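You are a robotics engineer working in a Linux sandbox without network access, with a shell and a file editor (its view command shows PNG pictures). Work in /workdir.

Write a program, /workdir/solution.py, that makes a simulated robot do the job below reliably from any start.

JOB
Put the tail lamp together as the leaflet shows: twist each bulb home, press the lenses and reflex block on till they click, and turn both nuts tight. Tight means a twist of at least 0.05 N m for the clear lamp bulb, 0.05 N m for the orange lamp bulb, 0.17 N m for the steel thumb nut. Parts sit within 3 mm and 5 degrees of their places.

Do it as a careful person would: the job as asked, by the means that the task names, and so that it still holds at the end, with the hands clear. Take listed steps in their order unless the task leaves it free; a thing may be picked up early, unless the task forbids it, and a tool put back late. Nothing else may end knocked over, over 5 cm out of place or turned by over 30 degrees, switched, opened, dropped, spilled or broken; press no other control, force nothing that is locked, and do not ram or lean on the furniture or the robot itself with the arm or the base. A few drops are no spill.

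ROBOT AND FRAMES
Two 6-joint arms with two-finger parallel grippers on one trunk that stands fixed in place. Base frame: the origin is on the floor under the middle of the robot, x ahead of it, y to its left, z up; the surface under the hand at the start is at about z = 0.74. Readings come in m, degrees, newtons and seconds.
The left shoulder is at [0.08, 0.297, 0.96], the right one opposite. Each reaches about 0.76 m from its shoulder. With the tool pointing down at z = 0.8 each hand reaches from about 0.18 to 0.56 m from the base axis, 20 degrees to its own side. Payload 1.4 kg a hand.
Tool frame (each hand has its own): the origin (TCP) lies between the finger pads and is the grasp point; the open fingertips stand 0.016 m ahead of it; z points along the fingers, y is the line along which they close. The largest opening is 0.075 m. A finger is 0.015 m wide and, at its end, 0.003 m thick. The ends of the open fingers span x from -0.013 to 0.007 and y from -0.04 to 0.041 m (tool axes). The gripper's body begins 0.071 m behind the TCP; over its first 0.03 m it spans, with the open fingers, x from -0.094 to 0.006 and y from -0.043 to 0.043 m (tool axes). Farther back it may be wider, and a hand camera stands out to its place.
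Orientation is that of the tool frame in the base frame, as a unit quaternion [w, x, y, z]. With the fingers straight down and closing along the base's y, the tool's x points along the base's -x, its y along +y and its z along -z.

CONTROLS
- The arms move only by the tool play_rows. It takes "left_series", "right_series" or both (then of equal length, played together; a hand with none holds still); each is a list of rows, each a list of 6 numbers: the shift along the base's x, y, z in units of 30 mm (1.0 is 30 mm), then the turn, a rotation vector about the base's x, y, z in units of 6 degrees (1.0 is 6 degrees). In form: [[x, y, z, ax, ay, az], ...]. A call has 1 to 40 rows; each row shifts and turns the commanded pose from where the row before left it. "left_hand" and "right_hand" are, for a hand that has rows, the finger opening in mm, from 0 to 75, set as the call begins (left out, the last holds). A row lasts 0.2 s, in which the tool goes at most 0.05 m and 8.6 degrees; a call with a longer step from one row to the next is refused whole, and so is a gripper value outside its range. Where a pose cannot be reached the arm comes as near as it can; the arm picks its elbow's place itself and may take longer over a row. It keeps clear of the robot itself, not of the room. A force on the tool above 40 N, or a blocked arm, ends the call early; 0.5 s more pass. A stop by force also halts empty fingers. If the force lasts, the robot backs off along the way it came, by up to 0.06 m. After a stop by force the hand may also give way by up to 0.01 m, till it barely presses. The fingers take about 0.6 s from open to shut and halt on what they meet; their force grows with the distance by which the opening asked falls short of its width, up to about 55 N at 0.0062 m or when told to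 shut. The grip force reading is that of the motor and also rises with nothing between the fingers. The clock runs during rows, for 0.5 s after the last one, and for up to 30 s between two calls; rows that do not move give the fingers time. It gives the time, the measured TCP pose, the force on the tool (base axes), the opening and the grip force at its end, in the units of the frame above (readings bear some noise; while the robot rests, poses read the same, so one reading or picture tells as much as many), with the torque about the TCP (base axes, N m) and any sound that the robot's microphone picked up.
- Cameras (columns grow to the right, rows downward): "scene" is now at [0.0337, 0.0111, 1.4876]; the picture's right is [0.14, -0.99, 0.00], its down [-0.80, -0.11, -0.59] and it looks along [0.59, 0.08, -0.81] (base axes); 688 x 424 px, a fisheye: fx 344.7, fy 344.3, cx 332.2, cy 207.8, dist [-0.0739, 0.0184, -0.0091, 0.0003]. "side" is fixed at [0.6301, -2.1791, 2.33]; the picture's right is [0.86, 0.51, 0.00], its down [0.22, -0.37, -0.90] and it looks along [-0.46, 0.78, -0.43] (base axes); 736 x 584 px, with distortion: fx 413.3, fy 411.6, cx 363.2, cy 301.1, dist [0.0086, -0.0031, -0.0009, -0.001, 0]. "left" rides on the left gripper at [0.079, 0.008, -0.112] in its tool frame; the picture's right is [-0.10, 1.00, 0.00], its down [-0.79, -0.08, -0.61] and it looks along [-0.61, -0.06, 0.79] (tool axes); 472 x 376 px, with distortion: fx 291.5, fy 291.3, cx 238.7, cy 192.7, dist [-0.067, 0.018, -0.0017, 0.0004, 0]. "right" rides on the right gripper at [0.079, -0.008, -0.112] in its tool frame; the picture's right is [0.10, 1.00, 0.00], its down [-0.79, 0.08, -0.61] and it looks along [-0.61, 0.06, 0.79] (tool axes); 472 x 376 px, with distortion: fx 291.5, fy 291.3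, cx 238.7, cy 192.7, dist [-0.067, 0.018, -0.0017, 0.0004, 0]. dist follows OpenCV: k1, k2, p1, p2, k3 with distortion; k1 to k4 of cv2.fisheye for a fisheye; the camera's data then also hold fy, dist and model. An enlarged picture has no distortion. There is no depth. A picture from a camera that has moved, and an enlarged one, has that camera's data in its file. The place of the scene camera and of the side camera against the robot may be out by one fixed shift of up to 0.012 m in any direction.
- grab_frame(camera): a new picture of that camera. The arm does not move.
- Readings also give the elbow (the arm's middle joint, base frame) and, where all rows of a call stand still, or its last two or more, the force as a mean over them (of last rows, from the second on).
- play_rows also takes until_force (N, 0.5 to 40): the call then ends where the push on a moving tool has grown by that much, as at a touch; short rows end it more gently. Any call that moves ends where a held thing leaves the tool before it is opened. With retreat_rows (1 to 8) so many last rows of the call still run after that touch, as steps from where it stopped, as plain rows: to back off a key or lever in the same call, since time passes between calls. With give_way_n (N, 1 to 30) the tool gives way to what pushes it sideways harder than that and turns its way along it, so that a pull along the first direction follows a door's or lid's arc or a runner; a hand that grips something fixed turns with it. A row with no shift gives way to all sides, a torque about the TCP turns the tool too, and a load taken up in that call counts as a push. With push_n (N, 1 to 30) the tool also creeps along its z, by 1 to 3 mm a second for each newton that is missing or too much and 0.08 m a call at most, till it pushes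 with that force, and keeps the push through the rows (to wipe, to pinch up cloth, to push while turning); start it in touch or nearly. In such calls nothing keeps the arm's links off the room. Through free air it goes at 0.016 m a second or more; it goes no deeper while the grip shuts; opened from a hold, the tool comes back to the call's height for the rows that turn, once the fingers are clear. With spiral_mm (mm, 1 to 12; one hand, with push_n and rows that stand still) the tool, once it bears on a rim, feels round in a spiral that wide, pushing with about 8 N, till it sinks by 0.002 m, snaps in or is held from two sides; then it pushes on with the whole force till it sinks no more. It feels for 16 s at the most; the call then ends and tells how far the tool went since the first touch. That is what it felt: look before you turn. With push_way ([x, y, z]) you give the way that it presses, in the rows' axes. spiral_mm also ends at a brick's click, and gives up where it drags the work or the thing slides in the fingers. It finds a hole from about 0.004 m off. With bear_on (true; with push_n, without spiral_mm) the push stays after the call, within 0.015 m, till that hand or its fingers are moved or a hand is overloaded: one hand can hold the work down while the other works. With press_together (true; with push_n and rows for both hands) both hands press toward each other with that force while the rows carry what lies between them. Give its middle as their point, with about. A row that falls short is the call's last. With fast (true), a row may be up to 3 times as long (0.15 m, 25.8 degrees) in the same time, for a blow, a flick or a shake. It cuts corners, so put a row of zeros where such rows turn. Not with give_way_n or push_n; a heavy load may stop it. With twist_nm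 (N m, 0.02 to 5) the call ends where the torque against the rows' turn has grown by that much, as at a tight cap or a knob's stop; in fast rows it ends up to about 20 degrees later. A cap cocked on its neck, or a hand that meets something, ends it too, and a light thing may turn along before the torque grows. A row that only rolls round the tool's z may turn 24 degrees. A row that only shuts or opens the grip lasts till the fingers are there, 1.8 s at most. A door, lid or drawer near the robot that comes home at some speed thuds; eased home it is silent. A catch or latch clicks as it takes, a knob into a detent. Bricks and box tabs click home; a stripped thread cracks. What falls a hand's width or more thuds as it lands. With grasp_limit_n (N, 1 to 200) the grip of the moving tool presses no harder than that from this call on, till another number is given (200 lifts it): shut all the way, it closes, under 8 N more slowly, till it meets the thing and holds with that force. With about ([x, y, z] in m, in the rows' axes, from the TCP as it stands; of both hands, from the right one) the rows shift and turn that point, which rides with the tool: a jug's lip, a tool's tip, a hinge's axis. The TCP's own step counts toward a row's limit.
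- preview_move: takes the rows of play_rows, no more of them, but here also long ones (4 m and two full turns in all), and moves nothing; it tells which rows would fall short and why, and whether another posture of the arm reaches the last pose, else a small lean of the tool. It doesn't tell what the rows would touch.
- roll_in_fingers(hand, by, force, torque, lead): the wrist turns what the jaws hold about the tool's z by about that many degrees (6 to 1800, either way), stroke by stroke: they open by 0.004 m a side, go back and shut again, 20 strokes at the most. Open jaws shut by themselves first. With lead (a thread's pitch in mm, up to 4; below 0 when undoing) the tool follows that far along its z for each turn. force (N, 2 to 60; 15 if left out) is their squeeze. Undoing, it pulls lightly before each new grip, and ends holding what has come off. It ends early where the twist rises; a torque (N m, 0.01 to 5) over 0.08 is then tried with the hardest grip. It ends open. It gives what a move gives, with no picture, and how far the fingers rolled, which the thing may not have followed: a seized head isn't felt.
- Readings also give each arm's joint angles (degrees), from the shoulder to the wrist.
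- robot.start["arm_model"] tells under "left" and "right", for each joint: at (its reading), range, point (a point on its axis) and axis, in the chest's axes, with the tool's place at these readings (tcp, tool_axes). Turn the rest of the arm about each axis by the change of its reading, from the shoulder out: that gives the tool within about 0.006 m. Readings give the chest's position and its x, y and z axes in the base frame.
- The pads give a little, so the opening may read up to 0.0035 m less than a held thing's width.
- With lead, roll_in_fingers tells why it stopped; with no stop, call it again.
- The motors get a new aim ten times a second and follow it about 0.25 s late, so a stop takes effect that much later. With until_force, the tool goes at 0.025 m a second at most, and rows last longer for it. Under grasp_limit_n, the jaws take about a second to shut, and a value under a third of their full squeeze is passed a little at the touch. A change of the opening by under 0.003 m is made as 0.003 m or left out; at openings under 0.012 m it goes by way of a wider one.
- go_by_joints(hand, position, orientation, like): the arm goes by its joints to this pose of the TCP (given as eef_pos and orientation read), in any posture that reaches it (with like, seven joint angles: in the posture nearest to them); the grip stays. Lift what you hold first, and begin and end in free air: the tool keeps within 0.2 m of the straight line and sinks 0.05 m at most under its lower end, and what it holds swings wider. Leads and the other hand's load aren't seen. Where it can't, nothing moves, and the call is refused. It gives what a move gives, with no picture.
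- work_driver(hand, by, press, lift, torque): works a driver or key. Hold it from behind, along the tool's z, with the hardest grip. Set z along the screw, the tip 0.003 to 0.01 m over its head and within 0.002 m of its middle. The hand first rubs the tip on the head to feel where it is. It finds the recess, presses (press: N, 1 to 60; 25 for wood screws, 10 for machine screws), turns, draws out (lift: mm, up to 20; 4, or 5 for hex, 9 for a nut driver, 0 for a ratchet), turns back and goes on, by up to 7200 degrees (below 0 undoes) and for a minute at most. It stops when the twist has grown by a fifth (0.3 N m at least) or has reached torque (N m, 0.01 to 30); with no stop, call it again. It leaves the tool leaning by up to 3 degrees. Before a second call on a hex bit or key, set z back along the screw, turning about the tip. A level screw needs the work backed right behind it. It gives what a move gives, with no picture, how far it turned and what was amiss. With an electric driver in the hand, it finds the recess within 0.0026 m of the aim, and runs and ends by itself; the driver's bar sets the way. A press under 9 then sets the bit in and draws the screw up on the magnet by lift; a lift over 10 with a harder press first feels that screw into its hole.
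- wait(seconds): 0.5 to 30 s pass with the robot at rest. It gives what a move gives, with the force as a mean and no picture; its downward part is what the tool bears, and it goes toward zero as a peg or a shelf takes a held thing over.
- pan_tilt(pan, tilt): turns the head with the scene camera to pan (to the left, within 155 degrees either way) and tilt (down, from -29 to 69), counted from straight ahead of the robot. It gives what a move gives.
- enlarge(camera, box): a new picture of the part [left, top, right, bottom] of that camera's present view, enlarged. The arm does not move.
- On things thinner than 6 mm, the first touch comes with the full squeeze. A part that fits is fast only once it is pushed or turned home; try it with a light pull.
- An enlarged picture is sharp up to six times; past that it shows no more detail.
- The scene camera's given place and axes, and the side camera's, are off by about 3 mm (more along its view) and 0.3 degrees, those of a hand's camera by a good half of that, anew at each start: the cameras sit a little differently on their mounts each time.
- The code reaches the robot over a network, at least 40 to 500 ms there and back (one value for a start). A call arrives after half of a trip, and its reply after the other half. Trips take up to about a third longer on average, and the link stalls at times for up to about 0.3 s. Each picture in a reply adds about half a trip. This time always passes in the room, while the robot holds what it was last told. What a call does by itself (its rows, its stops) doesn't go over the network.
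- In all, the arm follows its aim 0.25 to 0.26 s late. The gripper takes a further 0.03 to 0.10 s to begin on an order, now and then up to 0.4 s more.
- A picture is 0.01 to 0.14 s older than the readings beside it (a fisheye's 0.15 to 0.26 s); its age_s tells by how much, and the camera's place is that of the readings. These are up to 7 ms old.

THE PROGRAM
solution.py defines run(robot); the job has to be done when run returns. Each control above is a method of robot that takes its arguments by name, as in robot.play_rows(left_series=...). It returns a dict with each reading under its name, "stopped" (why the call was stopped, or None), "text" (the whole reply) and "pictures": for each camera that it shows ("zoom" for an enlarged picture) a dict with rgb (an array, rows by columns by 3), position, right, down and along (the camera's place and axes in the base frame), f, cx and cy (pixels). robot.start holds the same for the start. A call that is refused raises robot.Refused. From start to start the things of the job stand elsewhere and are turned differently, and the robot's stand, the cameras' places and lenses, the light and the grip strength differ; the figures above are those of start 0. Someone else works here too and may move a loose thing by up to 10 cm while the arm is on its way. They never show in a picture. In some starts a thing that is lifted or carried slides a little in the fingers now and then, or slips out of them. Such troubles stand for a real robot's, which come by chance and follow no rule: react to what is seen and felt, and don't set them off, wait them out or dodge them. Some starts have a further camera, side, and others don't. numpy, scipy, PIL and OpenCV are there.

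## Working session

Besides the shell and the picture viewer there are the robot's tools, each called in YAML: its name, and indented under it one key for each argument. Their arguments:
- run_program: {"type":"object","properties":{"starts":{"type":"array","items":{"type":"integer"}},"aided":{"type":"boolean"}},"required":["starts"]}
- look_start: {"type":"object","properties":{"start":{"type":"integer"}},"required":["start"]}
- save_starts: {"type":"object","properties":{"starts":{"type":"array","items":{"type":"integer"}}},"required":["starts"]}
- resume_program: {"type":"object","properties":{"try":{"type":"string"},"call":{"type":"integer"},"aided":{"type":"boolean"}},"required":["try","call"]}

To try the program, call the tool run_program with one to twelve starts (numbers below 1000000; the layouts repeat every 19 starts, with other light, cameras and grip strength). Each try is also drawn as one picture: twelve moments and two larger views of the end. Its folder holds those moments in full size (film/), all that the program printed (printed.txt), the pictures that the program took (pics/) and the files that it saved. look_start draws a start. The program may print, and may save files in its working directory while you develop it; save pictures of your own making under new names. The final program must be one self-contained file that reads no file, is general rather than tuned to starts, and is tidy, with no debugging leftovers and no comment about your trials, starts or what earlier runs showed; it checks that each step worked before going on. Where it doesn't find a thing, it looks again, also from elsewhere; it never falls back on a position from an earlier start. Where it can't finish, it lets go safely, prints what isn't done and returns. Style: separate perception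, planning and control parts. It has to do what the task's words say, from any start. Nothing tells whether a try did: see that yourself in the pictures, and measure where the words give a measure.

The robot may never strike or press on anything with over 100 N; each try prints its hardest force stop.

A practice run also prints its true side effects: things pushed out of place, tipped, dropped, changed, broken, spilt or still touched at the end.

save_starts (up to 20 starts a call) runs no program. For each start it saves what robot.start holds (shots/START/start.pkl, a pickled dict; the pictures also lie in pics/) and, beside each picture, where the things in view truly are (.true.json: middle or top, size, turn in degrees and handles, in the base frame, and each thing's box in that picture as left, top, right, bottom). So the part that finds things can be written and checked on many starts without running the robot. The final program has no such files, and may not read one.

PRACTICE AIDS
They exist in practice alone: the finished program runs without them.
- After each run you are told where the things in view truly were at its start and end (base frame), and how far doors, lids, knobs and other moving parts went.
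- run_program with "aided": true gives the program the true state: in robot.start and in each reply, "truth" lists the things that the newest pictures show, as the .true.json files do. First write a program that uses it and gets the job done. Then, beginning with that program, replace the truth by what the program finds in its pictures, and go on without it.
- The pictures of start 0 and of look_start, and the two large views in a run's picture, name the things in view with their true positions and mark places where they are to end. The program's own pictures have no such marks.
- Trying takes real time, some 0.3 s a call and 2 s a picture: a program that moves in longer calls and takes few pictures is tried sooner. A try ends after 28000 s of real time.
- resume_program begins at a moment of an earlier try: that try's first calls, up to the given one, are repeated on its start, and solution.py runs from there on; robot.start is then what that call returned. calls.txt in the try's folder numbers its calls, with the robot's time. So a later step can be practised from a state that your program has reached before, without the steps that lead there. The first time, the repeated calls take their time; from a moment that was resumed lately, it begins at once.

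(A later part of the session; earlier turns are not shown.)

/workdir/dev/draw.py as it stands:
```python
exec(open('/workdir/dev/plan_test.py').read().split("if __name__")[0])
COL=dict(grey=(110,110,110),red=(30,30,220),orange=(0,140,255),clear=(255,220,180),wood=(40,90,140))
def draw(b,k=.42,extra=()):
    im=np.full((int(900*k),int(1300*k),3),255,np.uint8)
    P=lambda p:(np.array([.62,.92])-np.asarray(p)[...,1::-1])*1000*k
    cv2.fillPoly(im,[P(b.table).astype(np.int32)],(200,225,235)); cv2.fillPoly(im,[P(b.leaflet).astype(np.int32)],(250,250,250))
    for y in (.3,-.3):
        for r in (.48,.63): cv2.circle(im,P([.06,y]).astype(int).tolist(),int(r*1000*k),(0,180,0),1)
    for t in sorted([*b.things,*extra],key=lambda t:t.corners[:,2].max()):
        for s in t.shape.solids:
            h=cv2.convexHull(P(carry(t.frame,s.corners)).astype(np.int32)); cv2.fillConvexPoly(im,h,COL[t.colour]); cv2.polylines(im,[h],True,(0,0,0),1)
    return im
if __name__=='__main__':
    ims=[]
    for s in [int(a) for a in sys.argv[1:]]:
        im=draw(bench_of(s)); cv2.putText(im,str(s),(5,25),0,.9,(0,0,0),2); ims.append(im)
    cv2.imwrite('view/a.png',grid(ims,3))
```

```bash
cd /workdir; cat src/h_arm.py src/i_eyes.py
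```

```text
# =============================================================================
# Control: the arms
# =============================================================================


class Mishap(Exception):
    """A step that went otherwise than planned."""


class Link:
    """The line to the robot: keeps the newest readings and what has been heard."""

    def __init__(self, robot):
        self.robot, self.readings, self.heard = robot, dict(robot.start), ""

    def call(self, name, **arguments):
        try:
            reply = getattr(self.robot, name)(**arguments)
        except self.robot.Refused as refusal:
            raise Mishap(f"{name} was refused: {refusal}") from refusal
        self.readings.update(reply)
        self.heard += str(reply.get("heard", ""))
        return reply

    def has_heard(self, sound):
        """Whether there was such a sound since this was last asked."""
        heard, self.heard = sound in self.heard, self.heard.replace(sound, "")
        return heard


class Calibration:
    """Kalman filter for the way from an arm's readings to where its tool truly is.

    Its state: an offset for each joint, the sag of four joints under their load, the place of the
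    arm's root, and a rest that holds only near the posture in which it was seen."""

    REST = np.r_[[0.7 * MM] * 3, [0.2 * DEG] * 3]
    PLAY = 0.8 * MM
    MASSES = (1.2, 0.8, 0.4, 0.8)       # at the elbow, the two wrist joints and in the gripper

    def __init__(self, kinematics):
        self.kinematics = kinematics
        self.state = np.r_[np.zeros(6), np.array([0.05, 0.02, 0.35, 0.05]) * DEG, np.zeros(12)]
        self.covariance = np.diag(np.r_[np.array([0.7, 1.0, 1.0, 2.0, 2.0, 2.0]) * DEG,
                                        np.array([0.04, 0.05, 0.3, 0.3]) * DEG,
                                        [6 * MM] * 2, 3 * MM, [0.3 * DEG] * 3, self.REST] ** 2)
        self.seen_at = np.zeros(6)

    def loads(self, joints):
        tool, points, axes = self.kinematics.chain(joints)
        masses = zip(self.MASSES, (points[2], points[3], points[4], points[5] + 0.07 * tool[:3, 2]), (2, 3, 4, 6))
        moments = sum(mass * (place - points) * (np.arange(6) < count)[:, None] for mass, place, count in masses)
        return np.sum(axes * np.cross(moments, -9.8 * EZ), axis=1)[1:5]

    def offsets(self, joints):
        return self.state[:6] + np.r_[0, self.state[6:10] * self.loads(joints), 0]

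    def nearness(self, joints):
        return np.exp(-np.linalg.norm(joints - self.seen_at) / (60 * DEG))

    @property
    def root(self):
        return small_motion(self.state[10:16], self.kinematics.root)

    def true_pose(self, read):
        joints = self.kinematics.solve(read)[0]
        tool = self.root @ self.kinematics.forward(joints + self.offsets(joints))
        return small_motion(self.state[16:] * self.nearness(joints), tool[:3, 3]) @ tool

    def read_pose(self, tool):
        joints = self.kinematics.solve(inverse(self.root) @ tool)[0]
        rest = self.state[16:] * self.nearness(joints - self.offsets(joints))
        joints = self.kinematics.solve(inverse(self.root) @ small_motion(-rest, tool[:3, 3]) @ tool)[0]
        return self.kinematics.forward(joints - self.offsets(joints - self.offsets(joints)))

    def _sensitivity(self, joints):
        """Moves the filter's rest to this posture; gives the tool's shift and turn for a change of state."""
        keep = np.r_[np.ones(16), np.full(6, 0.97 * self.nearness(joints))]
        self.state = self.state * np.r_[np.ones(16), np.full(6, self.nearness(joints))]
        self.covariance = (self.covariance * np.outer(keep, keep)
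                           + np.diag(np.r_[np.zeros(16), self.REST ** 2] * (1 - keep ** 2)))
        self.seen_at = joints
        true = joints + self.offsets(joints)
        jacobian, root = self.kinematics.jacobian(true), np.eye(6)
        root[:3, 3:] = np.cross(np.eye(3), self.kinematics.forward(true)[:3, 3] - self.kinematics.root).T
        return np.hstack([jacobian, jacobian[:, 1:5] * self.loads(joints), root, np.eye(6)])

    def doubt(self, read):
        """Covariance of the true pose about the TCP, after a move."""
        self.covariance[16:19, 16:19] += np.eye(3) * self.PLAY ** 2
        sensitivity = self._sensitivity(self.kinematics.solve(read)[0])
        return sensitivity @ self.covariance @ sensitivity.T

    def learn(self, read, seen, information):
        """Takes in that the tool was seen at this pose."""
        for final in (False, True):
            sensitivity = self._sensitivity(self.kinematics.solve(read)[0])
            doubt = sensitivity @ self.covariance @ sensitivity.T
            gain = self.covariance @ sensitivity.T @ np.linalg.inv(doubt)
            self.state = self.state + gain @ np.concatenate(difference(seen, self.true_pose(read)))
            if final:
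                left = np.linalg.inv(np.linalg.inv(doubt) + information)
                self.covariance = self.covariance - gain @ (doubt - left) @ gain.T


class Arm:
    """One arm: what it reads, where it truly is, and its plain moves."""

    SLACK = np.array([0.25, 0.42, 0.15, 0.12, 0.18, 0.16]) * DEG     # by which friction makes the joints trail
    BACKLASH = np.array([0.15, 0, 0, 0, 0, 0]) * DEG
    STIFFNESS = np.array([80.0, 80, 80, 10, 10, 10])                 # N m a radian

    def __init__(self, link, side):
        self.link, self.side = link, side
        self.kinematics = Kinematics(side)
        self.mirror = self.kinematics.mirror
        self.calibration = Calibration(self.kinematics)
        self.command = self.measured                        # the pose last sent
        self.aim = self.kinematics.solve(self.command)[0]   # the joints that were meant by it
        self.squeezing = False
        self.held, self.grip = None, None                   # the thing in the fingers, and its pose in tool axes

    def reading(self, name):
        return self.link.readings[f"{self.side}_{name}"]

    @property
    def measured(self):
        w, x, y, z = self.reading("orientation")
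        return pose(self.reading("eef_pos"), Rotation.from_quat([x, y, z, w]).as_matrix())

    @property
    def joints(self):
        """The joints by the motors' readings, less the gears' backlash."""
        motors = self.kinematics.solve(self.measured)[0]
        return np.clip(self.aim, motors - self.BACKLASH, motors + self.BACKLASH)

    @property
    def read(self):
        return self.kinematics.forward(self.joints)

    @property
    def tool(self):
        return self.calibration.true_pose(self.read)

    @property
    def opening(self):
        return self.reading("opening")

    @property
    def lag(self):
        """By how much the hand stays behind its aim in a clockwise turn."""
        return difference(self.read, self.kinematics.forward(self.aim))[1][2]

    def solve(self, tools):
        """Joints and their room for true poses."""
        offsets = self.calibration.offsets(np.array([0, 45, 70, 45, 0, 0]) * DEG)
        return self.kinematics.solve(inverse(self.calibration.root) @ tools, offsets)

    def nearest_joints(self, tool):
        return self.kinematics.within_limits(self.solve(tool)[0], -5 * DEG)

    def forward(self, joints):
        return self.calibration.root @ self.kinematics.forward(joints)

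    def screens(self):
        """The parts of the robot that this hand's camera sees."""
        tool = self.tool
        return [Thing("hand", FINGERS[side], tool @ pose(EY * side * self.opening / 2), 1.2 * MM)
                for side in (-1, 1)] + [Thing("hand", PALM, tool, 2 * MM), CHEST]

    def drive(self, aims, opening=None, pause=1, **options):
        """Leads the joints through these readings, a row each. Tells whether a twist ended the move."""
        rows = []
        for aim in aims:
            aim = self.kinematics.within_limits(aim, 0.5 * DEG)
            command = self.kinematics.forward(aim + self.SLACK * np.clip((aim - self.aim) / (0.02 * DEG), -1, 1))
            shift, angle = difference(command, self.command)
            count = int(max(np.linalg.norm(shift) / 0.049, np.linalg.norm(angle) / (8.5 * DEG))) + 1
            rows += [(np.r_[shift / 0.03, angle / (6 * DEG)] / count).tolist()] * count
            self.command, self.aim = command, aim
        rows += [[0.0] * 6] * pause
        if opening is not None:
            options[f"{self.side}_hand"] = float(np.clip(opening, 0, WIDEST) / MM)
        for first in range(0, len(rows), 40):
            before = self.opening
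            reply = self.link.call("play_rows", **{f"{self.side}_series": rows[first:first + 40]}, **options)
            trouble = reply["stopped"] or ("a pose is out of reach" if aims and "out of reach" in reply["text"] else "")
            if self.held and ("left the tool" in trouble or self.opening < min(before / 2, 8 * MM)):
                trouble, self.held = f"the {self.held.kind} slipped out of the fingers", None
            if trouble:
                self.command, self.aim = self.measured, self.kinematics.solve(self.measured)[0]
                if "torque grew" in trouble:
                    return True
                raise Mishap(trouble)
        return False

    def follow(self, tools, trim=False, **options):
        """Leads the tool through true poses; with trim, the joints' present miss is made up for."""
        miss, skin, aims = self.aim - self.joints if trim else 0, laden_skin(self, self.opening), []
        for tool in tools:
            read = self.calibration.read_pose(tool)
            detour = max(depth_in_chest(carry(frame, skin)) for frame in (tool, read))
            aims.append(self.kinematics.solve(shifted(read, EX * detour))[0] + miss)
        return self.drive(aims, **options)

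    def creep(self, goal, stride=6 * MM):
        """A short, straight and exact move."""
        self.follow(straight(self.tool, goal, stride), trim=True)

    def rise(self, height):
        self.follow(straight(self.tool, shifted(self.tool, EZ * height), 10 * MM), pause=0)

    def set_fingers(self, opening, force=200):
        self.squeezing = opening == 0
        self.drive([], opening, pause=2, grasp_limit_n=force)

    def push(self, tools, spot, forces, pause=1):
        """With the tool stopped at a pose, or led through poses, exerts these forces, a row each, with a spot of it."""
        aims = []
        for tool, force in zip(np.broadcast_to(tools, (len(forces), 4, 4)), forces):
            joints = self.kinematics.solve(self.calibration.read_pose(tool))[0]
            wrench = np.r_[force, np.cross(tool[:3, :3] @ spot, force)]
            aims.append(joints + wrench @ self.kinematics.jacobian(joints) / self.STIFFNESS)
        self.drive(aims, pause=pause)
# =============================================================================
# Control: looking
# =============================================================================

FEW_POINTS = 20     # a thing with fewer edge points in sight counts as hidden


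def camera_frame(picture):
    left, _, right = np.linalg.svd(np.stack([picture["right"], picture["down"], picture["along"]], axis=1))
    return pose(picture["position"], left @ right)


class Camera:
    """Takes pictures without distortion."""

    def __init__(self, link, name):
        picture = link.readings["pictures"][name]
        self.link, self.name, self.frame = link, name, camera_frame(picture)
        self.size = np.array(picture["rgb"].shape[1::-1])
        self.focal, self.centre = picture["f"], np.array([picture["cx"], picture["cy"]])
        self.fisheye, self.bulge = picture.get("model") == "fisheye", picture.get("dist", [0.0])[0]

    def view(self, frame, point=None, width=None):
        """The whole picture, or a part of it, so many pixels wide, around a point."""
        corner, size = np.zeros(2), self.size
        if point is not None:
            local = carry(inverse(frame), point)
            slope = np.hypot(*local[:2]) / local[2]
            slope = np.arctan(slope) if self.fisheye else slope
            pixel = self.centre + self.focal * slope * (1 + self.bulge * slope ** 2) * unit(local[:2])
            size = np.minimum(width * (np.ones(2) if self.fisheye else self.size / self.size[0]), self.size)
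            corner = np.clip(pixel - size / 2, 0, self.size - size)
        box = np.r_[corner, corner + size].astype(int).tolist()
        return View(self.link.call("enlarge", camera=self.name, box=box)["pictures"]["zoom"], frame)


class Overseer:
    """Keeps track of the things on the table with the scene camera. The arms have to be out of its way."""

    RANGE = np.array([(0.12, -0.85), (1.0, 0.75)])
    COARSE = (300, [(0.52, 0.3), (0.52, -0.3)])
    FINE = (190, [(0.74, 0.54), (0.7, 0.17), (0.7, -0.17), (0.74, -0.54),
                  (0.38, 0.46), (0.38, 0.14), (0.38, -0.14), (0.38, -0.46)])
    GAZES = ((0, 60), (25, 50), (-25, 50))

    def __init__(self, link, bench):
        self.link, self.bench, self.camera = link, bench, Camera(link, "scene")
        self.gazes = 0

    def view(self, point, width):
        return self.camera.view(self.camera.frame, point, width)

    def _views(self, width, spots):
        return [self.view((x, y, TABLE), width) for x, y in spots]

    def _finder(self, views):
        chart, bench = Chart(views, *self.RANGE), self.bench
        if bench.table is None:
            bench.table = chart.table_outline()
            if bench.table is None:
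                raise Mishap("the table is not to be seen")
            bench.leaflet = chart.leaflet_outline(bench.table)
        return Finder(chart, bench.table, bench.leaflet, bench.things)

    def look_anew(self):
        """Turns the head another way, finds out how high the camera truly is, and takes stock."""
        pan, tilt = self.GAZES[self.gazes % len(self.GAZES)]
        self.gazes += 1
        self.link.call("pan_tilt", pan=pan, tilt=tilt)
        self.link.call("wait", seconds=0.5)
        self.camera.frame = camera_frame(self.link.call("grab_frame", camera="scene")["pictures"]["scene"])
        views = self._views(*self.FINE)
        finder = self._finder(views)
        if not self.bench.things:
            self._search(finder)
        if self.bench.things:
            eye = Leeway(self.bench.things, finder.chart.eye, spread(10 * MM, 0.3 * DEG))
            slides = [sliding(group, 4 * MM, 1 * DEG) for group in self.bench.groups]
            align(finder.chart, self.bench.things, [], [eye, *slides])
            self.camera.frame = inverse(eye.motion) @ self.camera.frame
            for slide in slides:
                slide.apply()
        for view in views:
            view.frame = self.camera.frame
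        self._verify(self._finder(views))
        self._search(self._finder(views))

    def take_stock(self):
        """Makes sure of the known things' places, and looks for those that are missing."""
        if self.bench.missing() or self._doubtful(self._finder(self._views(*self.COARSE))):
            finder = self._finder(self._views(*self.FINE))
            self._verify(finder)
            self._search(finder)
        self.bench.hazards.clear()

    def _doubtful(self, finder):
        doubtful = [group[0] for group in self.bench.groups if finder.confirm(group) < SURE]
        for thing in self.bench.things:
            thing.doubt = thing.doubt if thing in doubtful else 1 * MM
        return doubtful

    def _verify(self, finder):
        for thing in self._doubtful(finder):
            if thing is self.bench.plate:
                self._follow_lamp(finder)
            elif thing in self.bench.parts:
                self.bench.forget(thing)
        finder.known = list(self.bench.things)

    def _follow_lamp(self, finder):
        finder.known = self.bench.loose
        plate = finder.find("plate", "grey", least=0) or self.bench.plate
        moved = [thing.at(plate.frame @ inverse(self.bench.plate.frame) @ thing.frame) for thing in self.bench.lamp]
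        if finder.confirm(moved) > SURE:
            for thing, there in zip(self.bench.lamp, moved):
                thing.frame = there.frame

    def _search(self, finder):
        bench = self.bench
        for kind, colour in bench.missing():
            seats = bench.free_holes() if kind == "bulb" else []
            if thing := finder.find(kind, colour, [bench.place_of(seat) for seat in seats]):
                bench.things.append(thing)
                finder.known.append(thing)


class HandEye:
    """Finds out with a hand's camera where the hand is among the things, and how it holds a part."""

    def __init__(self, link, bench, arm):
        self.bench, self.arm, self.camera = bench, arm, Camera(link, arm.side)
        self.mount = inverse(arm.read) @ self.camera.frame

    def view(self, point=None, width=None):
        return self.camera.view(self.arm.tool @ self.mount, point, width)

    def learn_mount(self):
        """Corrects the camera's place on the hand by the wide open fingers; tells whether they showed well."""
        view, tool = self.view(), self.arm.tool
        fingers = Thing("hand", OPEN_FINGERS, tool)
        leeway = Leeway([fingers], view.eye, spread(2 * MM, 0.2 * DEG))
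        support = align(view, [fingers], [], [leeway]).support()
        if support > 0.7:
            self.mount = inverse(tool) @ inverse(leeway.motion) @ view.frame
        return support > 0.85

    def _fit(self, view, focus, freedom, doubt, stray):
        """Fits all that may show, with the hand's pose in some doubt and the focus astray by about so much."""
        arm = self.arm
        groups = sorted((group for group in self.bench.groups
                         if arm.held not in group and (focus in group or any(map(view.may_show, group)))),
                        key=lambda group: focus not in group)
        things = [thing for group in groups for thing in group]
        doubts = [max(group[0].doubt, stray * (focus in group)) for group in groups]
        leeways = [sliding(group, max(shift, 1 * MM), 1.5 * shift / group[0].shape.radius)
                   for group, shift in zip(groups, doubts)]
        if freedom is not None:
            leeways.insert(0, Leeway([focus], focus.position, freedom))
        leeways.insert(0, Leeway(things, arm.tool[:3, 3], doubt))
        screens = arm.screens() + ([replace(arm.held, frame=arm.tool @ arm.grip, swell=2 * MM)] if arm.held else [])
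        return align(view, things, screens, leeways, searches=2), leeways

    def locate(self, focus, freedom=None):
        """Brings the hand's pose and the things' places into agreement with a picture.

        The focus has to show; freedom is a covariance by which it may lie otherwise than its group."""
        arm, view, tries = self.arm, self.view(), []
        sought = self.bench.lamp if focus is self.bench.plate else [focus]
        doubt = arm.calibration.doubt(arm.read)
        for scale, shift, stray in ((2, 1.2, 0), (6, 3, 0), (1, 0.3, 0), (2, 1.2, 5), (16, 7, 7)):
            fit, leeways = self._fit(view, focus, freedom, scale * doubt + spread(shift * MM, 0.1 * shift * DEG),
                                     stray * MM)
            shown = fit.support(sought if fit.sought(sought) > FEW_POINTS else None)
            merit = fit.support() + 0.3 * shown - 0.004 * (shift + stray)
            tries.append((merit, min(fit.support(), shown), fit, leeways))
            if min(fit.support(), shown + 0.1) > 0.75:
                break
        _, support, fit, (eye, *leeways) = max(tries, key=lambda found: found[0])
        if support < 0.45:
            if focus in self.bench.parts:
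                self.bench.forget(focus)
            raise Mishap(f"the {focus.kind} does not show where it should be")
        information = np.linalg.inv(np.linalg.inv(fit.information / 6 + np.eye(6)) + spread(0.3 * MM, 0.2 * DEG))
        arm.calibration.learn(arm.read, inverse(eye.motion) @ arm.tool, information)
        for leeway in reversed(leeways):
            leeway.apply()
        return fit

    def check_surroundings(self, focus=None):
        """Locates the focus, if any, and makes sure that no loose part in view has been moved."""
        fit = self.locate(focus) if focus else self._fit(self.view(), None, None, spread(4 * MM, 0.5 * DEG), 0)[0]
        for part in self.bench.parts:
            if fit.sought([part]) > 1.5 * FEW_POINTS and fit.support([part]) < 0.2:
                self.bench.forget(part)
                raise Mishap(f"a {part.kind} nearby has been moved")

    def check_lie(self, thing):
        """Makes sure from close by that a part on the table lies on the side that it was taken to lie on."""
        view, screens = self.view(thing.middle, 130), self.arm.screens()
        screens += [other for other in self.bench.things if other is not thing]
        scores = {}
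        for rotation in [thing.frame[:3, :3]] + [rotation for lie in LIES[thing.kind] for rotation in turns_of(*lie)]:
            other = thing.at(resting(thing.shape, rotation, thing.middle))
            leeway = Leeway([other], other.middle, spread(3 * MM, [0, 0, 6 * DEG]))
            scores[other] = align(view, [other], screens, [leeway]).support() + 0.03 * (not scores)
            leeway.apply()
        best = max(scores, key=scores.get)
        if scores[best] > 0.6 and angle_between(best.frame[:3, 2], thing.frame[:3, 2]) > 20 * DEG:
            thing.frame, thing.doubt = settled(best), 3 * MM
            raise Mishap(f"the {thing.kind} lies otherwise than it seemed to")

    def inspect(self):
        """Measures how the held part sits in the fingers."""
        arm, tool = self.arm, self.arm.tool
        part = arm.held.at(tool @ arm.grip)
        view, tries = self.view(part.middle, 80 + 5 * part.shape.radius / MM), []
        screens = arm.screens() + [thing for thing in self.bench.fitted if thing.kind in ("lens", "block")]
        play = 2.0 if SYMMETRY[part.kind] > 4 else 0.5
        for scale, distrust in ((0.4, 0.0), (1, 0.05), (3, 0.12), (7, 0.2)):
            leeway = Leeway([part], carry(tool, PAD), spread(np.array([2, 0.7, 2]) * scale * MM,
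                                                             np.array([play, 4, play]) * scale * DEG, tool[:3, :3]))
            fit = align(view, [part], screens, [leeway])
            if not tries and fit.sought() < 2 * FEW_POINTS:
                return
            tries.append((fit.support() - distrust, leeway))
            if tries[-1][0] > 0.76:
                break
        support, leeway = max(tries, key=lambda found: found[0])
        if support < 0.42:
            raise Mishap(f"the {part.kind} does not sit in the fingers as it should")
        arm.grip = inverse(tool) @ leeway.motion @ part.frame
```

```bash
cd /workdir; cat dev/dbg.py; echo ----; cat dev/ed.py; echo ----; cat dev/lg; echo ----; cat dev/sum.sh; echo; dev/lg 039:124 1200 1290 'stroke|!!|Mishap|heard' | cut -c1-220 | tail -30
```

```text
import sys,glob
# usage: dbg.py "stop='lens',mishaps=1" : debug build
src='\n\n\n'.join(open(f).read().strip('\n') for f in sorted(glob.glob('/workdir/src/*.py'))+['/workdir/dev/z_debug.py']+sys.argv[2:])+'\nCONFIG=dict(%s)\n'%sys.argv[1]+"CONFIG.update(CONFIG.get('per',{}).get(int(os.getcwd().split('start')[-1].split('_')[0]),{}))\n"
compile(src,'s','exec'); open('/workdir/solution.py','w').write(src)
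----
import glob
def sub(f,a,b,n=1):
    f=glob.glob('/workdir/src/%s*'%f)[0] if len(f)==1 else f
    s=open(f).read(); assert a in s,(f,a); open(f,'w').write(s.replace(a,b,n))
def span(f,a,b,new):
    f=glob.glob('/workdir/src/%s*'%f)[0] if len(f)==1 else f
    s=open(f).read(); i=s.index(a); j=s.index(b,i+1) if b else len(s); open(f,'w').write(s[:i]+new+s[j:])
----
#!/bin/bash
# usage: lg run:start from to [grep]
awk -v a=$2 -v b=$3 '$1>=a && $1<=b' /workdir/runs/${1/:/_start}/log.txt | grep -E "${4:-.}" | sed -E 's/^ *([0-9]+) +[0-9]+/\1/; s/ +/ /g; s/\[ /[/g; s/ \]/]/g' | cut -c1-${W:-170}
----
#!/bin/bash
# usage: sum.sh NNN : short summary of runs
for d in /workdir/runs/$1*; do echo "== $(basename $d)"; python - $d <<'P'
import sys,re
out=[];cur=None
for l in open(sys.argv[1]+'/log.txt'):
    w=l.split()
    if len(w)<3 or not w[0].isdigit(): out.append('\n'+l.rstrip()); continue
    k=w[2]
    if k=='PICK': m=re.search(r'lean (\S+) > (\S+) (\S+)',l); out.append(' |%s %s%s %s>%s%s'%(w[0],w[3][0].upper(),w[5][:3],m[1],m[2],'t' if m[3][0]=='[' else 'k' if 'rack' in m[3] else ''))
    elif k=='_PASS_MOUTH': out.append(' m')
    elif k=='inspect' and l[11:15]=='    ': out.append('.')
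    elif k=='_STIR': out.append('s')
    elif k=='TWIST': out.append(' tw')
    elif k=='DRAG': out.append(' |%s drag'%w[0])
    elif k=='stroke': out.append('T' if 'True' in l else '~')
    elif k=='press' and w[3]!='0': out.append('p')
    elif k=='!!' and 'torque' not in l: out.append('(%s %s)'%(w[0] if 'snap' not in l else '',' '.join(w[3:]).replace('[]','').split(';')[0][:40].strip()))
    elif k=='MISHAP': out.append(' **%s %s**'%(w[0],' '.join(w[3:])[:60]))
    elif k=='FORGET': out.append(' F:%s'%w[4][:3])
    elif k in('take_stock','look_anew') and 'missing []' not in l: out.append(' miss'+','.join(re.findall(r"\('(\w+)'",l)))
    elif k=='END': out.append('\nEND %s t=%s undone %d %s'%(w[0],w[1],l.count("'")//2,l[l.rindex('real'):].strip()))
    elif k=='Traceback': out.append('\nTraceback')
s=''.join(out); s=re.sub(r'~{4,}',lambda m:'~%d'%len(m[0]),s); print(s.replace('( snap)','!'))
P
done

1200 stroke (False, 64) lag -1.0 op 19.4 [-0.03, -0.21, 0.01]
1210 !! stopped in row 5 (left hand): the torque grew by the amount asked; the []
1219 !! stopped in row 2 (left hand): the torque grew by the amount asked; the []
1224 stroke (False, 64) lag 1.5 op 19.5 [-0.03, -0.17, 0.23]
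1234 !! stopped in row 3 (left hand): the torque grew by the amount asked; the []
1243 !! stopped in row 2 (left hand): the torque grew by the amount asked; the pop []
1244 !! snap []
1247 stroke (True, 40) lag 3.0 op 19.5 [-0.55, -0.24, 0.55]
```

```bash
cd /workdir; W=260 dev/lg 039:124 1195 1300 | cut -c1-240 | head -70; cat dev/z_debug.py | head -150
```

```text
1195 locate l plate x1 sup 0.76/0.75 n227 [0.3 -0.2 0.4] [0. -0. 0.] slide [-0.1 0.1 0. 0.] 
1197 locate l plate x1 sup 0.75/0.73 n232 [-0.3 -1.4 -0.3] [0. 0. -0.1] slide [0. 0.1 0. 0.1] 
1197 close_in -> [6.1 0.2 1.1] [0.4 -0.1 -0.2]
1200 stroke (False, 64) lag -1.0 op 19.4 [-0.03, -0.21, 0.01]
1203 locate l plate x1 sup 0.76/0.73 n233 [1.2 1.2 -0.] [0. 0.1 -0.] slide [-0.2 -0.1 0. 0.1] 
1205 locate l plate x1 sup 0.78/0.76 n235 [0.1 -0. 0.4] [0. -0. 0.] slide [-0.1 -0. 0. -0.] 
1207 locate l plate x1 sup 0.78/0.74 n245 [-0. -0.7 -0.4] [-0. 0. -0.1] slide [0. 0. 0. 0.1] 
1207 close_in -> [8.2 -0.2 2.5] [0.1 -0.4 -0.]
1210 !! stopped in row 5 (left hand): the torque grew by the amount asked; the []
1219 !! stopped in row 2 (left hand): the torque grew by the amount asked; the []
1224 stroke (False, 64) lag 1.5 op 19.5 [-0.03, -0.17, 0.23]
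1227 locate l plate x1 sup 0.76/0.75 n242 [2.3 -0.3 0.2] [0. 0.1 -0.] slide [-0.8 0.4 0. 0.3] 
1229 locate l plate x1 sup 0.77/0.75 n245 [0. -0.2 -0.3] [-0. 0. 0.] slide [-0.1 0.2 0. 0.] 
1231 locate l plate x1 sup 0.76/0.75 n244 [0. -0.2 0.] [0.1 -0. -0.] slide [-0. 0.2 0. 0.] 
1231 close_in -> [9.2 -1. 0.6] [-0.6 0.3 -0.6]
1234 !! stopped in row 3 (left hand): the torque grew by the amount asked; the []
1243 !! stopped in row 2 (left hand): the torque grew by the amount asked; the pop []
1244 !! snap []
1247 stroke (True, 40) lag 3.0 op 19.5 [-0.55, -0.24, 0.55]
1249 CHECK_SEATED left left nut
1250 locate l nut x5 sup 0.88/0.76 n81 [-1.9 -7.6 -1.9] [0.2 -0.4 0.] slide [-0.7 -0.5 0.1 0.1] T[-168. 1.4 32.] tilt 0 est[-168.3 -0.9 31.9] 
1250 PRESS left
1252 locate l plate x1 sup 0.85/0.79 n375 [-1.5 2. 0.7] [-0.3 0.2 0.2] slide [1.2 2.1 0. 0.5] 
1254 locate l plate x1 sup 0.87/0.81 n394 [-0.1 0.1 -0.6] [-0.3 0.2 -0.1] slide [-0.3 0.7 0. 0.] 
1254 close_in -> [-0.5 -0.1 5.1] [0.1 0.5 0.1]
1256 press [-0. -0. -15.] [-1.6 0. -2.3] [-0.9, -0.5, 14.3]
1257 push [-0. -0. -0.] [1.6 -0.4 2.5] [0.2, -0.7, 0.3]
1258 PRESS left
1260 locate l plate x1 sup 0.89/0.82 n273 [-0.4 1.3 -0.3] [0.2 -0.2 0.2] slide [0.2 -0.7 0. -0.3] 
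1262 locate l plate x1 sup 0.88/0.81 n342 [0.7 -0.2 -1.2] [-0.7 0.2 -0.2] slide [-0.5 0.2 0. 0.2] 
1262 close_in -> [-1.7 -0.1 4.4] [0.4 0.7 -0.1]
1264 press [-0. -0. -15.] [-1.2 0.4 -2.7] [0.4, -0.4, 14.8]
1265 press [-0. -0. -22.] [-0.8 0. -1.4] [0.6, -0.6, 22.3]
1266 press [-0. -0. -28.] [-2.6 0.2 -4.] [-0.1, -0.4, 27.0]
1267 press [-0. -0. -34.] [-1.4 0.4 -3.1] [1.1, -1.2, 32.9]
1268 push [-0. -0. -0.] [5.6 -0.1 10.9] [-0.4, 0.5, 3.3]
1269 PRESS left
1271 locate l plate x2 sup 0.77/0.69 n444 [0.4 -0.3 1.7] [-0.1 0.5 -0.3] slide [0.7 0.9 0. -0.3] 
1273 locate l plate x1 sup 0.88/0.88 n453 [3.1 -0.8 -1.7] [-0.2 0.2 -0.3] slide [-0.6 1.5 0. -0.3] 
1275 locate l plate x1 sup 0.90/0.91 n500 [1.2 1.4 0.9] [-0.2 -0. -0.1] slide [0.1 0.5 0. -0.1] 
1275 close_in -> [2.8 0.4 7.1] [-0.5 -0.1 0.]
1277 press [-0. -0. -15.] [-1.4 0.4 -1.5] [-2.3, -0.6, 15.6]
1278 press [-0. -0. -22.] [-1. -0.1 -1.3] [-0.1, -0.6, 22.8]
1279 press [-0. -0. -28.] [-2.8 0.1 -3.1] [2.0, -1.3, 27.7]
1280 press [-0. -0. -34.] [-0.8 -0. -1.8] [0.4, -1.4, 34.3]
1281 push [-0. -0. -0.] [6. 0.5 7.4] [-0.5, -0.4, 5.7]
1282 PRESS left
1284 locate l plate x1 sup 0.99/0.97 n252 [0.8 -0.4 -0.6] [-0. -0.3 -0.1] slide [-0.6 -0.4 0. -0.] 
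1286 locate l plate x1 sup 0.95/0.91 n304 [0.3 -1.6 0.] [0.2 -0.1 -0.1] slide [-0.1 0.1 0. 0.1] 
1288 locate l plate x1 sup 0.98/0.96 n295 [0. -1.2 -0.7] [0.1 0. -0.1] slide [-0.1 0.1 0. 0.1] 
1288 close_in -> [2.3 -1.4 4.4] [0.2 -0. -0.7]
1290 press [-0. -0. -15.] [-1.4 0.4 -3.9] [-1.0, 0.2, 15.4]
1291 press [-0. -0. -22.] [-0.5 0.4 -2.1] [0.0, 0.3, 21.9]
1292 press [-0. -0. -28.] [-2.4 -0. -3.6] [-1.0, -0.5, 26.1]
1293 press [-0. -0. -34.] [-1.3 0.3 -4.2] [-1.3, -0.4, 32.9]
1294 push [-0. -0. -0.] [5.2 0. 12.9] [-7.1, 3.7, 1.3]
1295 PRESS left
1297 locate l plate x1 sup 0.97/0.93 n228 [-0. -1. 0.5] [0.1 0.1 0.] slide [0.1 0.5 0. 0.] 
1299 locate l plate x1 sup 0.97/0.94 n242 [0. -0.5 0.2] [-0. 0.1 -0.] slide [-0.1 0. 0. 0.] 
import os, sys, time, pickle, types, traceback, glob, re
np.set_printoptions(precision=1,suppress=True,linewidth=220); cv2.setNumThreads(1)
LOG=open('log.txt','w'); G=types.SimpleNamespace(n=0,clock=0,truth=[],depth=0,t0=time.time(),fitter=None,last=None)
def log(*a): print('%4d %5.0f'%(G.n,G.clock),' '*G.depth,*a,file=LOG,flush=True)
_shapes={('S',k):v for k,v in SHAPES.items()}; _shapes.update({('F',k):v for k,v in FINGERS.items()}); _shapes.update({('O',0):OPEN_FINGERS,('P',0):PALM})
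_mod=types.ModuleType('sol'); sys.modules['sol']=_mod
for _k,_v in list(globals().items()):
    if isinstance(_v,type) and _v.__module__==Thing.__module__ and _v is not Thing: _v.__module__='sol'; setattr(_mod,_k,_v)
Thing.__module__='sol'; _mod.Thing=Thing
class _P(pickle.Pickler):
    def persistent_id(s,o):
        if isinstance(o,Shape): return next(k for k,v in _shapes.items() if v is o)
        if o is G.robot: return ('R',0)
class _U(pickle.Unpickler):
    def persistent_load(s,k): return G.robot if k[0]=='R' else _shapes[k]
def wrapm(cls,name,before=None,after=None):
    f=getattr(cls,name)
    def g(self,*a,**k):
        if before: before(self,*a,**k); G.depth+=1
        try: r=f(self,*a,**k)
        except Mishap as e:
            if after: after(self,e,*a,**k)
            raise
        finally:
            if before: G.depth-=1
        if after: after(self,r,*a,**k)
        return r
    setattr(cls,name,g)
def _called(self,r,name,**k):
    G.n+=1
    if isinstance(r,Exception): log('REFUSED',r); return
    G.clock=r.get('clock',G.clock)
    if r.get('truth') and name in('enlarge','grab_frame'): G.truth=r['truth']['things'] if isinstance(r['truth'],dict) else r['truth']
    if r.get('stopped') or r.get('heard') or 'out of reach' in r['text']: log('!!',(r.get('stopped') or '')[:70],r.get('heard',''),[l for l in r['text'].split('\n') if 'out of reach' in l])
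wrapm(Link,'call',None,_called)
def truth(thing,pos=None):
    if not G.truth: return ''
    pos=thing.middle if pos is None else pos; c=[x for x in G.truth if x['name'].endswith(thing.kind)]; pl=[x for x in G.truth if x['name'].endswith('plate')]
    if not c: return ''
    x=min(c,key=lambda x:np.linalg.norm(np.array(x['centre'])-pos))
    if np.linalg.norm(np.array(x['centre'])-pos)>.05: return 'T far'
    if pl and thing.kind!='plate':
        P=G.fitter.bench.plate.frame; y=pl[0]['yaw']*DEG; y=heading(P)+wrap(y-heading(P),np.pi)
        return 'T%s tilt %s est%s'%(carry(inverse(pose([*pl[0]['centre'][:2],TABLE],turn(EZ*y))),x['centre'])*1e3,x['tilt'],carry(inverse(P),pos)*1e3)
    return 'T%s yaw %s'%(np.array(x['centre'])*1e3,x['yaw'])
_align=align; FITS=[]
def align(view,things,screens,leeways,searches=1):
    f=_align(view,things,screens,leeways,searches); FITS.append((f,leeways)); return f
def _dump(tag,o):
    os.makedirs('st',exist_ok=True); _P(open('st/%04d_%s.pkl'%(G.n,tag),'wb')).dump(o)
def _slim():
    r=G.fitter.link.readings
    for k in('pictures','truth','arm_model'): r.pop(k,None)
    return G.fitter
_view=Camera.view
def _v(self,frame,point=None,width=None):
    v=_view(self,frame,point,width); G.last=v; return v
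Camera.view=_v
def _loc0(self,*a,**k): FITS.clear(); G.tool=self.arm.tool; G.grip=self.arm.grip; _dump('eye',(_slim(),self,a,k))
def _loc(self,r,focus,*a,**k):
    fo=self.bench.lamp if focus is self.bench.plate else [focus]; f,L=max(FITS,key=lambda x:x[0].support()+.3*x[0].support(fo)); A=self.arm; d,w=difference(A.tool,G.tool); B=turn(-EZ*A.joints[0])
    log('locate',A.side[0],focus.kind,'x%d sup %.2f/%.2f n%d'%(len(FITS),f.support(),f.support(fo),f.sought(fo)),B@d*1e3,B@w/DEG,'slide',(L[1].root@L[1].state)[[0,1,2,5]]/[MM,MM,MM,DEG],truth(focus) if a or k else '','FAIL' if isinstance(r,Exception) else '')
    print(G.n,A.side[0],f.support(),f.sought(),*A.aim,*A.joints,*A.tool[:3,3],*turn_vector(A.tool[:3,:3]),A.held is not None,file=CAL,flush=True)
wrapm(HandEye,'locate',_loc0,_loc); CAL=open('cal.txt','w')
def _ins(self,r,*a,**k):
    A=self.arm; d,w=difference(A.grip,G.grip); m=A.held.shape.middle
    log('inspect',A.held.kind,'x%d sup %.2f'%(len(FITS),max(f.support() for f,_ in FITS)),(carry(A.grip,m)-carry(G.grip,m))*1e3,w/DEG,'op %.1f'%(A.opening*1e3),truth(A.held,carry(A.tool@A.grip,m)),'FAIL' if r else '')
wrapm(HandEye,'inspect',_loc0,_ins)
wrapm(HandEye,'learn_mount',None,lambda s,r:log('mount',s.mount[:3,3]*1e3,'%.2f'%FITS[-1][0].support()))
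def _lean(T): return round(float(np.arctan2(-T[2,0],-T[2,2])/DEG))
wrapm(Hand,'pick',lambda s,h:log('PICK',s.arm.side,h.thing.colour,h.thing.kind,h.thing.middle*1e3,'lean',_lean(h.thing.frame@h.take),'>',_lean(h.place@h.leave),h.seat.name if h.seat else h.place[:2,3]*1e3,'cost %.1f'%h.cost,'q',s.arm.solve(h.thing.frame@h.take)[0]/DEG))
for _n in('insert','put_down','press','twist','calibrate','check_seated','seat_rim','drag','_pass_mouth','_stir'):
    if hasattr(Hand,_n): wrapm(Hand,_n,lambda s,*a,_n=_n,**k:log(_n.upper(),s.arm.side,*[x.name for x in a if isinstance(x,Seat)],*['lean %.0f %.0f..%.0f'%(x.lean/DEG,x.start/DEG,x.end/DEG) for x in a if isinstance(x,Stroke)]))
def _ci(s,r,focus,local,heights,tol,spot=PAD,**k):
    A=s.arm; g=focus.frame@local; log('close_in ->',turn(-EZ*A.joints[0])@(carry(A.tool,spot)-carry(g,spot))*1e3,difference(A.tool,g)[1]/DEG)
wrapm(Hand,'close_in',None,_ci)
wrapm(Hand,'_stroke',None,lambda s,r,*a:log('stroke',r if isinstance(r,Exception) else (r[0],round(r[1]/DEG)),'lag %.1f op %.1f'%(s.arm.lag/DEG,s.arm.opening*1e3),s.arm.reading('wrist_torque')))
wrapm(Arm,'push',None,lambda s,r,t,spot,f,**k:log('press' if f[-1][2]<-9 else 'push',np.array(f[-1]),turn(-EZ*s.joints[0])@(carry(s.tool,spot)-carry(np.reshape(t,(-1,4,4))[-1],spot))*1e3,s.reading('ft_force')))
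for _n in('take_stock','look_anew'): wrapm(Overseer,_n,lambda s:(setattr(G,'n0',G.n),_dump('scene',_slim())),lambda s,r,_n=_n:log(_n,'calls',G.n-G.n0,'missing',s.bench.missing(),'head',s.camera.frame[:3,3]*1e3,'real %.0f cpu %.0f'%(time.time()-G.t0,time.process_time())))
wrapm(Bench,'forget',lambda s,t:log('FORGET',t.colour,t.kind,t.middle*1e3))
class _Stop(Exception): pass
def _adv(s):
    _dump('state',_slim())
    if s.bench.plate and not s.uncalibrated:
        for x in s.bench.seats:
            if x.kind in CONFIG.get('skip',()) or x.name in CONFIG.get('skip',()): x.fast=True
    if not s.undone() or s.undone()[0].kind==CONFIG.get('stop') or time.time()-G.t0>CONFIG.get('real',4000) or os.path.exists('/workdir/STOP'): raise _Stop
def _adv1(s,r):
    if isinstance(r,Exception):
        log('MISHAP',r); G.mis=getattr(G,'mis',0)+1
        if G.mis>=CONFIG.get('mishaps',99): raise _Stop
wrapm(Fitter,'advance',_adv,_adv1)
def run(robot):
    G.robot=robot
    if robot.start.get('clock',1)>0:
        d,n=CONFIG['resume']; G.n=n; G.fitter=_U(open('/workdir/runs/%s/st/%04d_state.pkl'%(d,n),'rb')).load()
    else: G.fitter=Fitter(robot)
    try: G.fitter.work(); G.fitter.leave()
    except _Stop: pass
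    except Exception: log(traceback.format_exc()); print('CRASH')
    log('END undone',[x.name for x in G.fitter.undone()],'real %.0f cpu %.0f'%(time.time()-G.t0,time.process_time()))
```

```bash
cd /workdir; W=260 dev/lg 039:124 0 1400 'TWIST|PICK' | cut -c1-200 | tail -12; dev/lg 039:124 950 1250 'close_in' | awk '{print $1,$4,$5,$6}' | tr '\n' ';'; ls runs/039_start124 runs/039_start124/pics 2>/dev/null | head -20; cat dev/ds.py
```

```text
616 PICK left red lens [325.1 101.5 768.9] lean 5 > 5 STOP lens cost 4.7 q [-39.7 28.7 113.2 33.6 -0.9 5.7]
667 PICK right red lens [796. -143.2 768.9] lean 65 > 65 [280. 140.] cost 14.3 q [11.6 82. 39.1 -4.9 0.8 0.]
686 PICK right red lens [795.6 -143.6 768.9] lean 65 > 65 [280. 140.] cost 16.9 q [11.7 75. 51.9 -10.5 0.9 -0.1]
711 PICK left red lens [288.2 137.8 768.9] lean 10 > 10 TAIL lens cost 4.8 q [-37.9 15.6 132.5 22.4 1. -8.1]
758 PICK right red block [725.4 -378. 753.] lean 50 > 50 [320. 60.] cost 18.1 q [-1.9 74. 48.9 15.4 -28.3 32.1]
785 PICK left red block [324.7 59.6 753.] lean 15 > 15 reflex block cost 10.7 q [-44.7 29.4 119.1 16.8 -0.4 -0.1]
823 PICK left grey rim [623.8 90.7 745.8] lean 15 > 15 [600. 60.] cost 9.4 q [-13.2 48.7 86.2 37.3 12.5 -56.9]
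841 PICK right grey rim [599.6 59.2 745.8] lean 35 > 35 lamp rim cost 6.0 q [19.8 64.8 62.7 19.2 -2.4 4.3]
877 PICK left grey nut [438.9 268.4 748.] lean -10 > -10 left nut cost 5.0 q [-6.2 54. 80.3 56.2 0.2 1.7]
911 TWIST left left nut lean 35 -36..-100
1320 PICK left grey nut [518.3 357. 748.] lean 25 > 25 right nut cost 5.3 q [6.3 40.2 104.8 10.4 1.6 -3.3]
1376 TWIST right right nut lean 35 100..-32
957 [3.4 -0.2 2.8];967 [3. -0.2 3.1];975 [-0.6 0.1 -0.1];983 [-0.3 -0.7 -0.4];991 [-1.5 -0.3 -0.5];1001 [3.1 -0.8 3.5];1009 [0.2 0.3 -0.3];1019 [3.4 -0.7 3.1];1029 [5.4 -0.5 4.6];1037 [0.2 -0.5 0.4];1045 [0.7 -0.8 0.2];1055 [2.4 -0.1 2.8];1063 [0.1 1.3 0.4];1071 [0. 0.2 -0.4];1079 [-0.2 0.8 -0.4];1087 [-0.6 0.3 0.2];1095 [0.2 -0.5 0.1];1105 [3.7 -1.5 3.2];1113 [-0.3 -1. 0.5];1123 [1.5 0.4 0.8];1133 [1.9 -0.1 2.8];1141 [-1. -0.3 -0.2];1151 [3.4 -0.1 3.4];1159 [-1.5 0.6 -0.];1169 [1.9 0.1 2.1];1179 [3.7 -0.4 3.4];1187 [-0.4 1.1 0.];1197 [6.1 0.2 1.1];1207 [8.2 -0.2 2.5];1231 [9.2 -1. 0.6];runs/039_start124:
cal.txt
calls.txt
film
film.png
log.txt
pics
printed.txt
solution.py
st

runs/039_start124/pics:
000_left.json
000_left.png
000_right.json
000_right.png
000_scene.json
000_scene.png
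007_scene.json
007_scene.png
# usage: ds.py run:start n ... : draws bench states
exec(open('/workdir/dev/draw.py').read().split("if __name__=='__main__':\n    ims")[0]); exec(open('/workdir/dev/rp.py').read().split('\n',1)[1])
if __name__=='__main__' and ':' in sys.argv[1]:
    ims=[]
    for a in sys.argv[1:]:
        if ':' in a: r=a; continue
        ims.append(draw(state(r,int(a),'state').bench,.55))
    cv2.imwrite('view/a.png',grid(ims,min(2,len(ims))))
```

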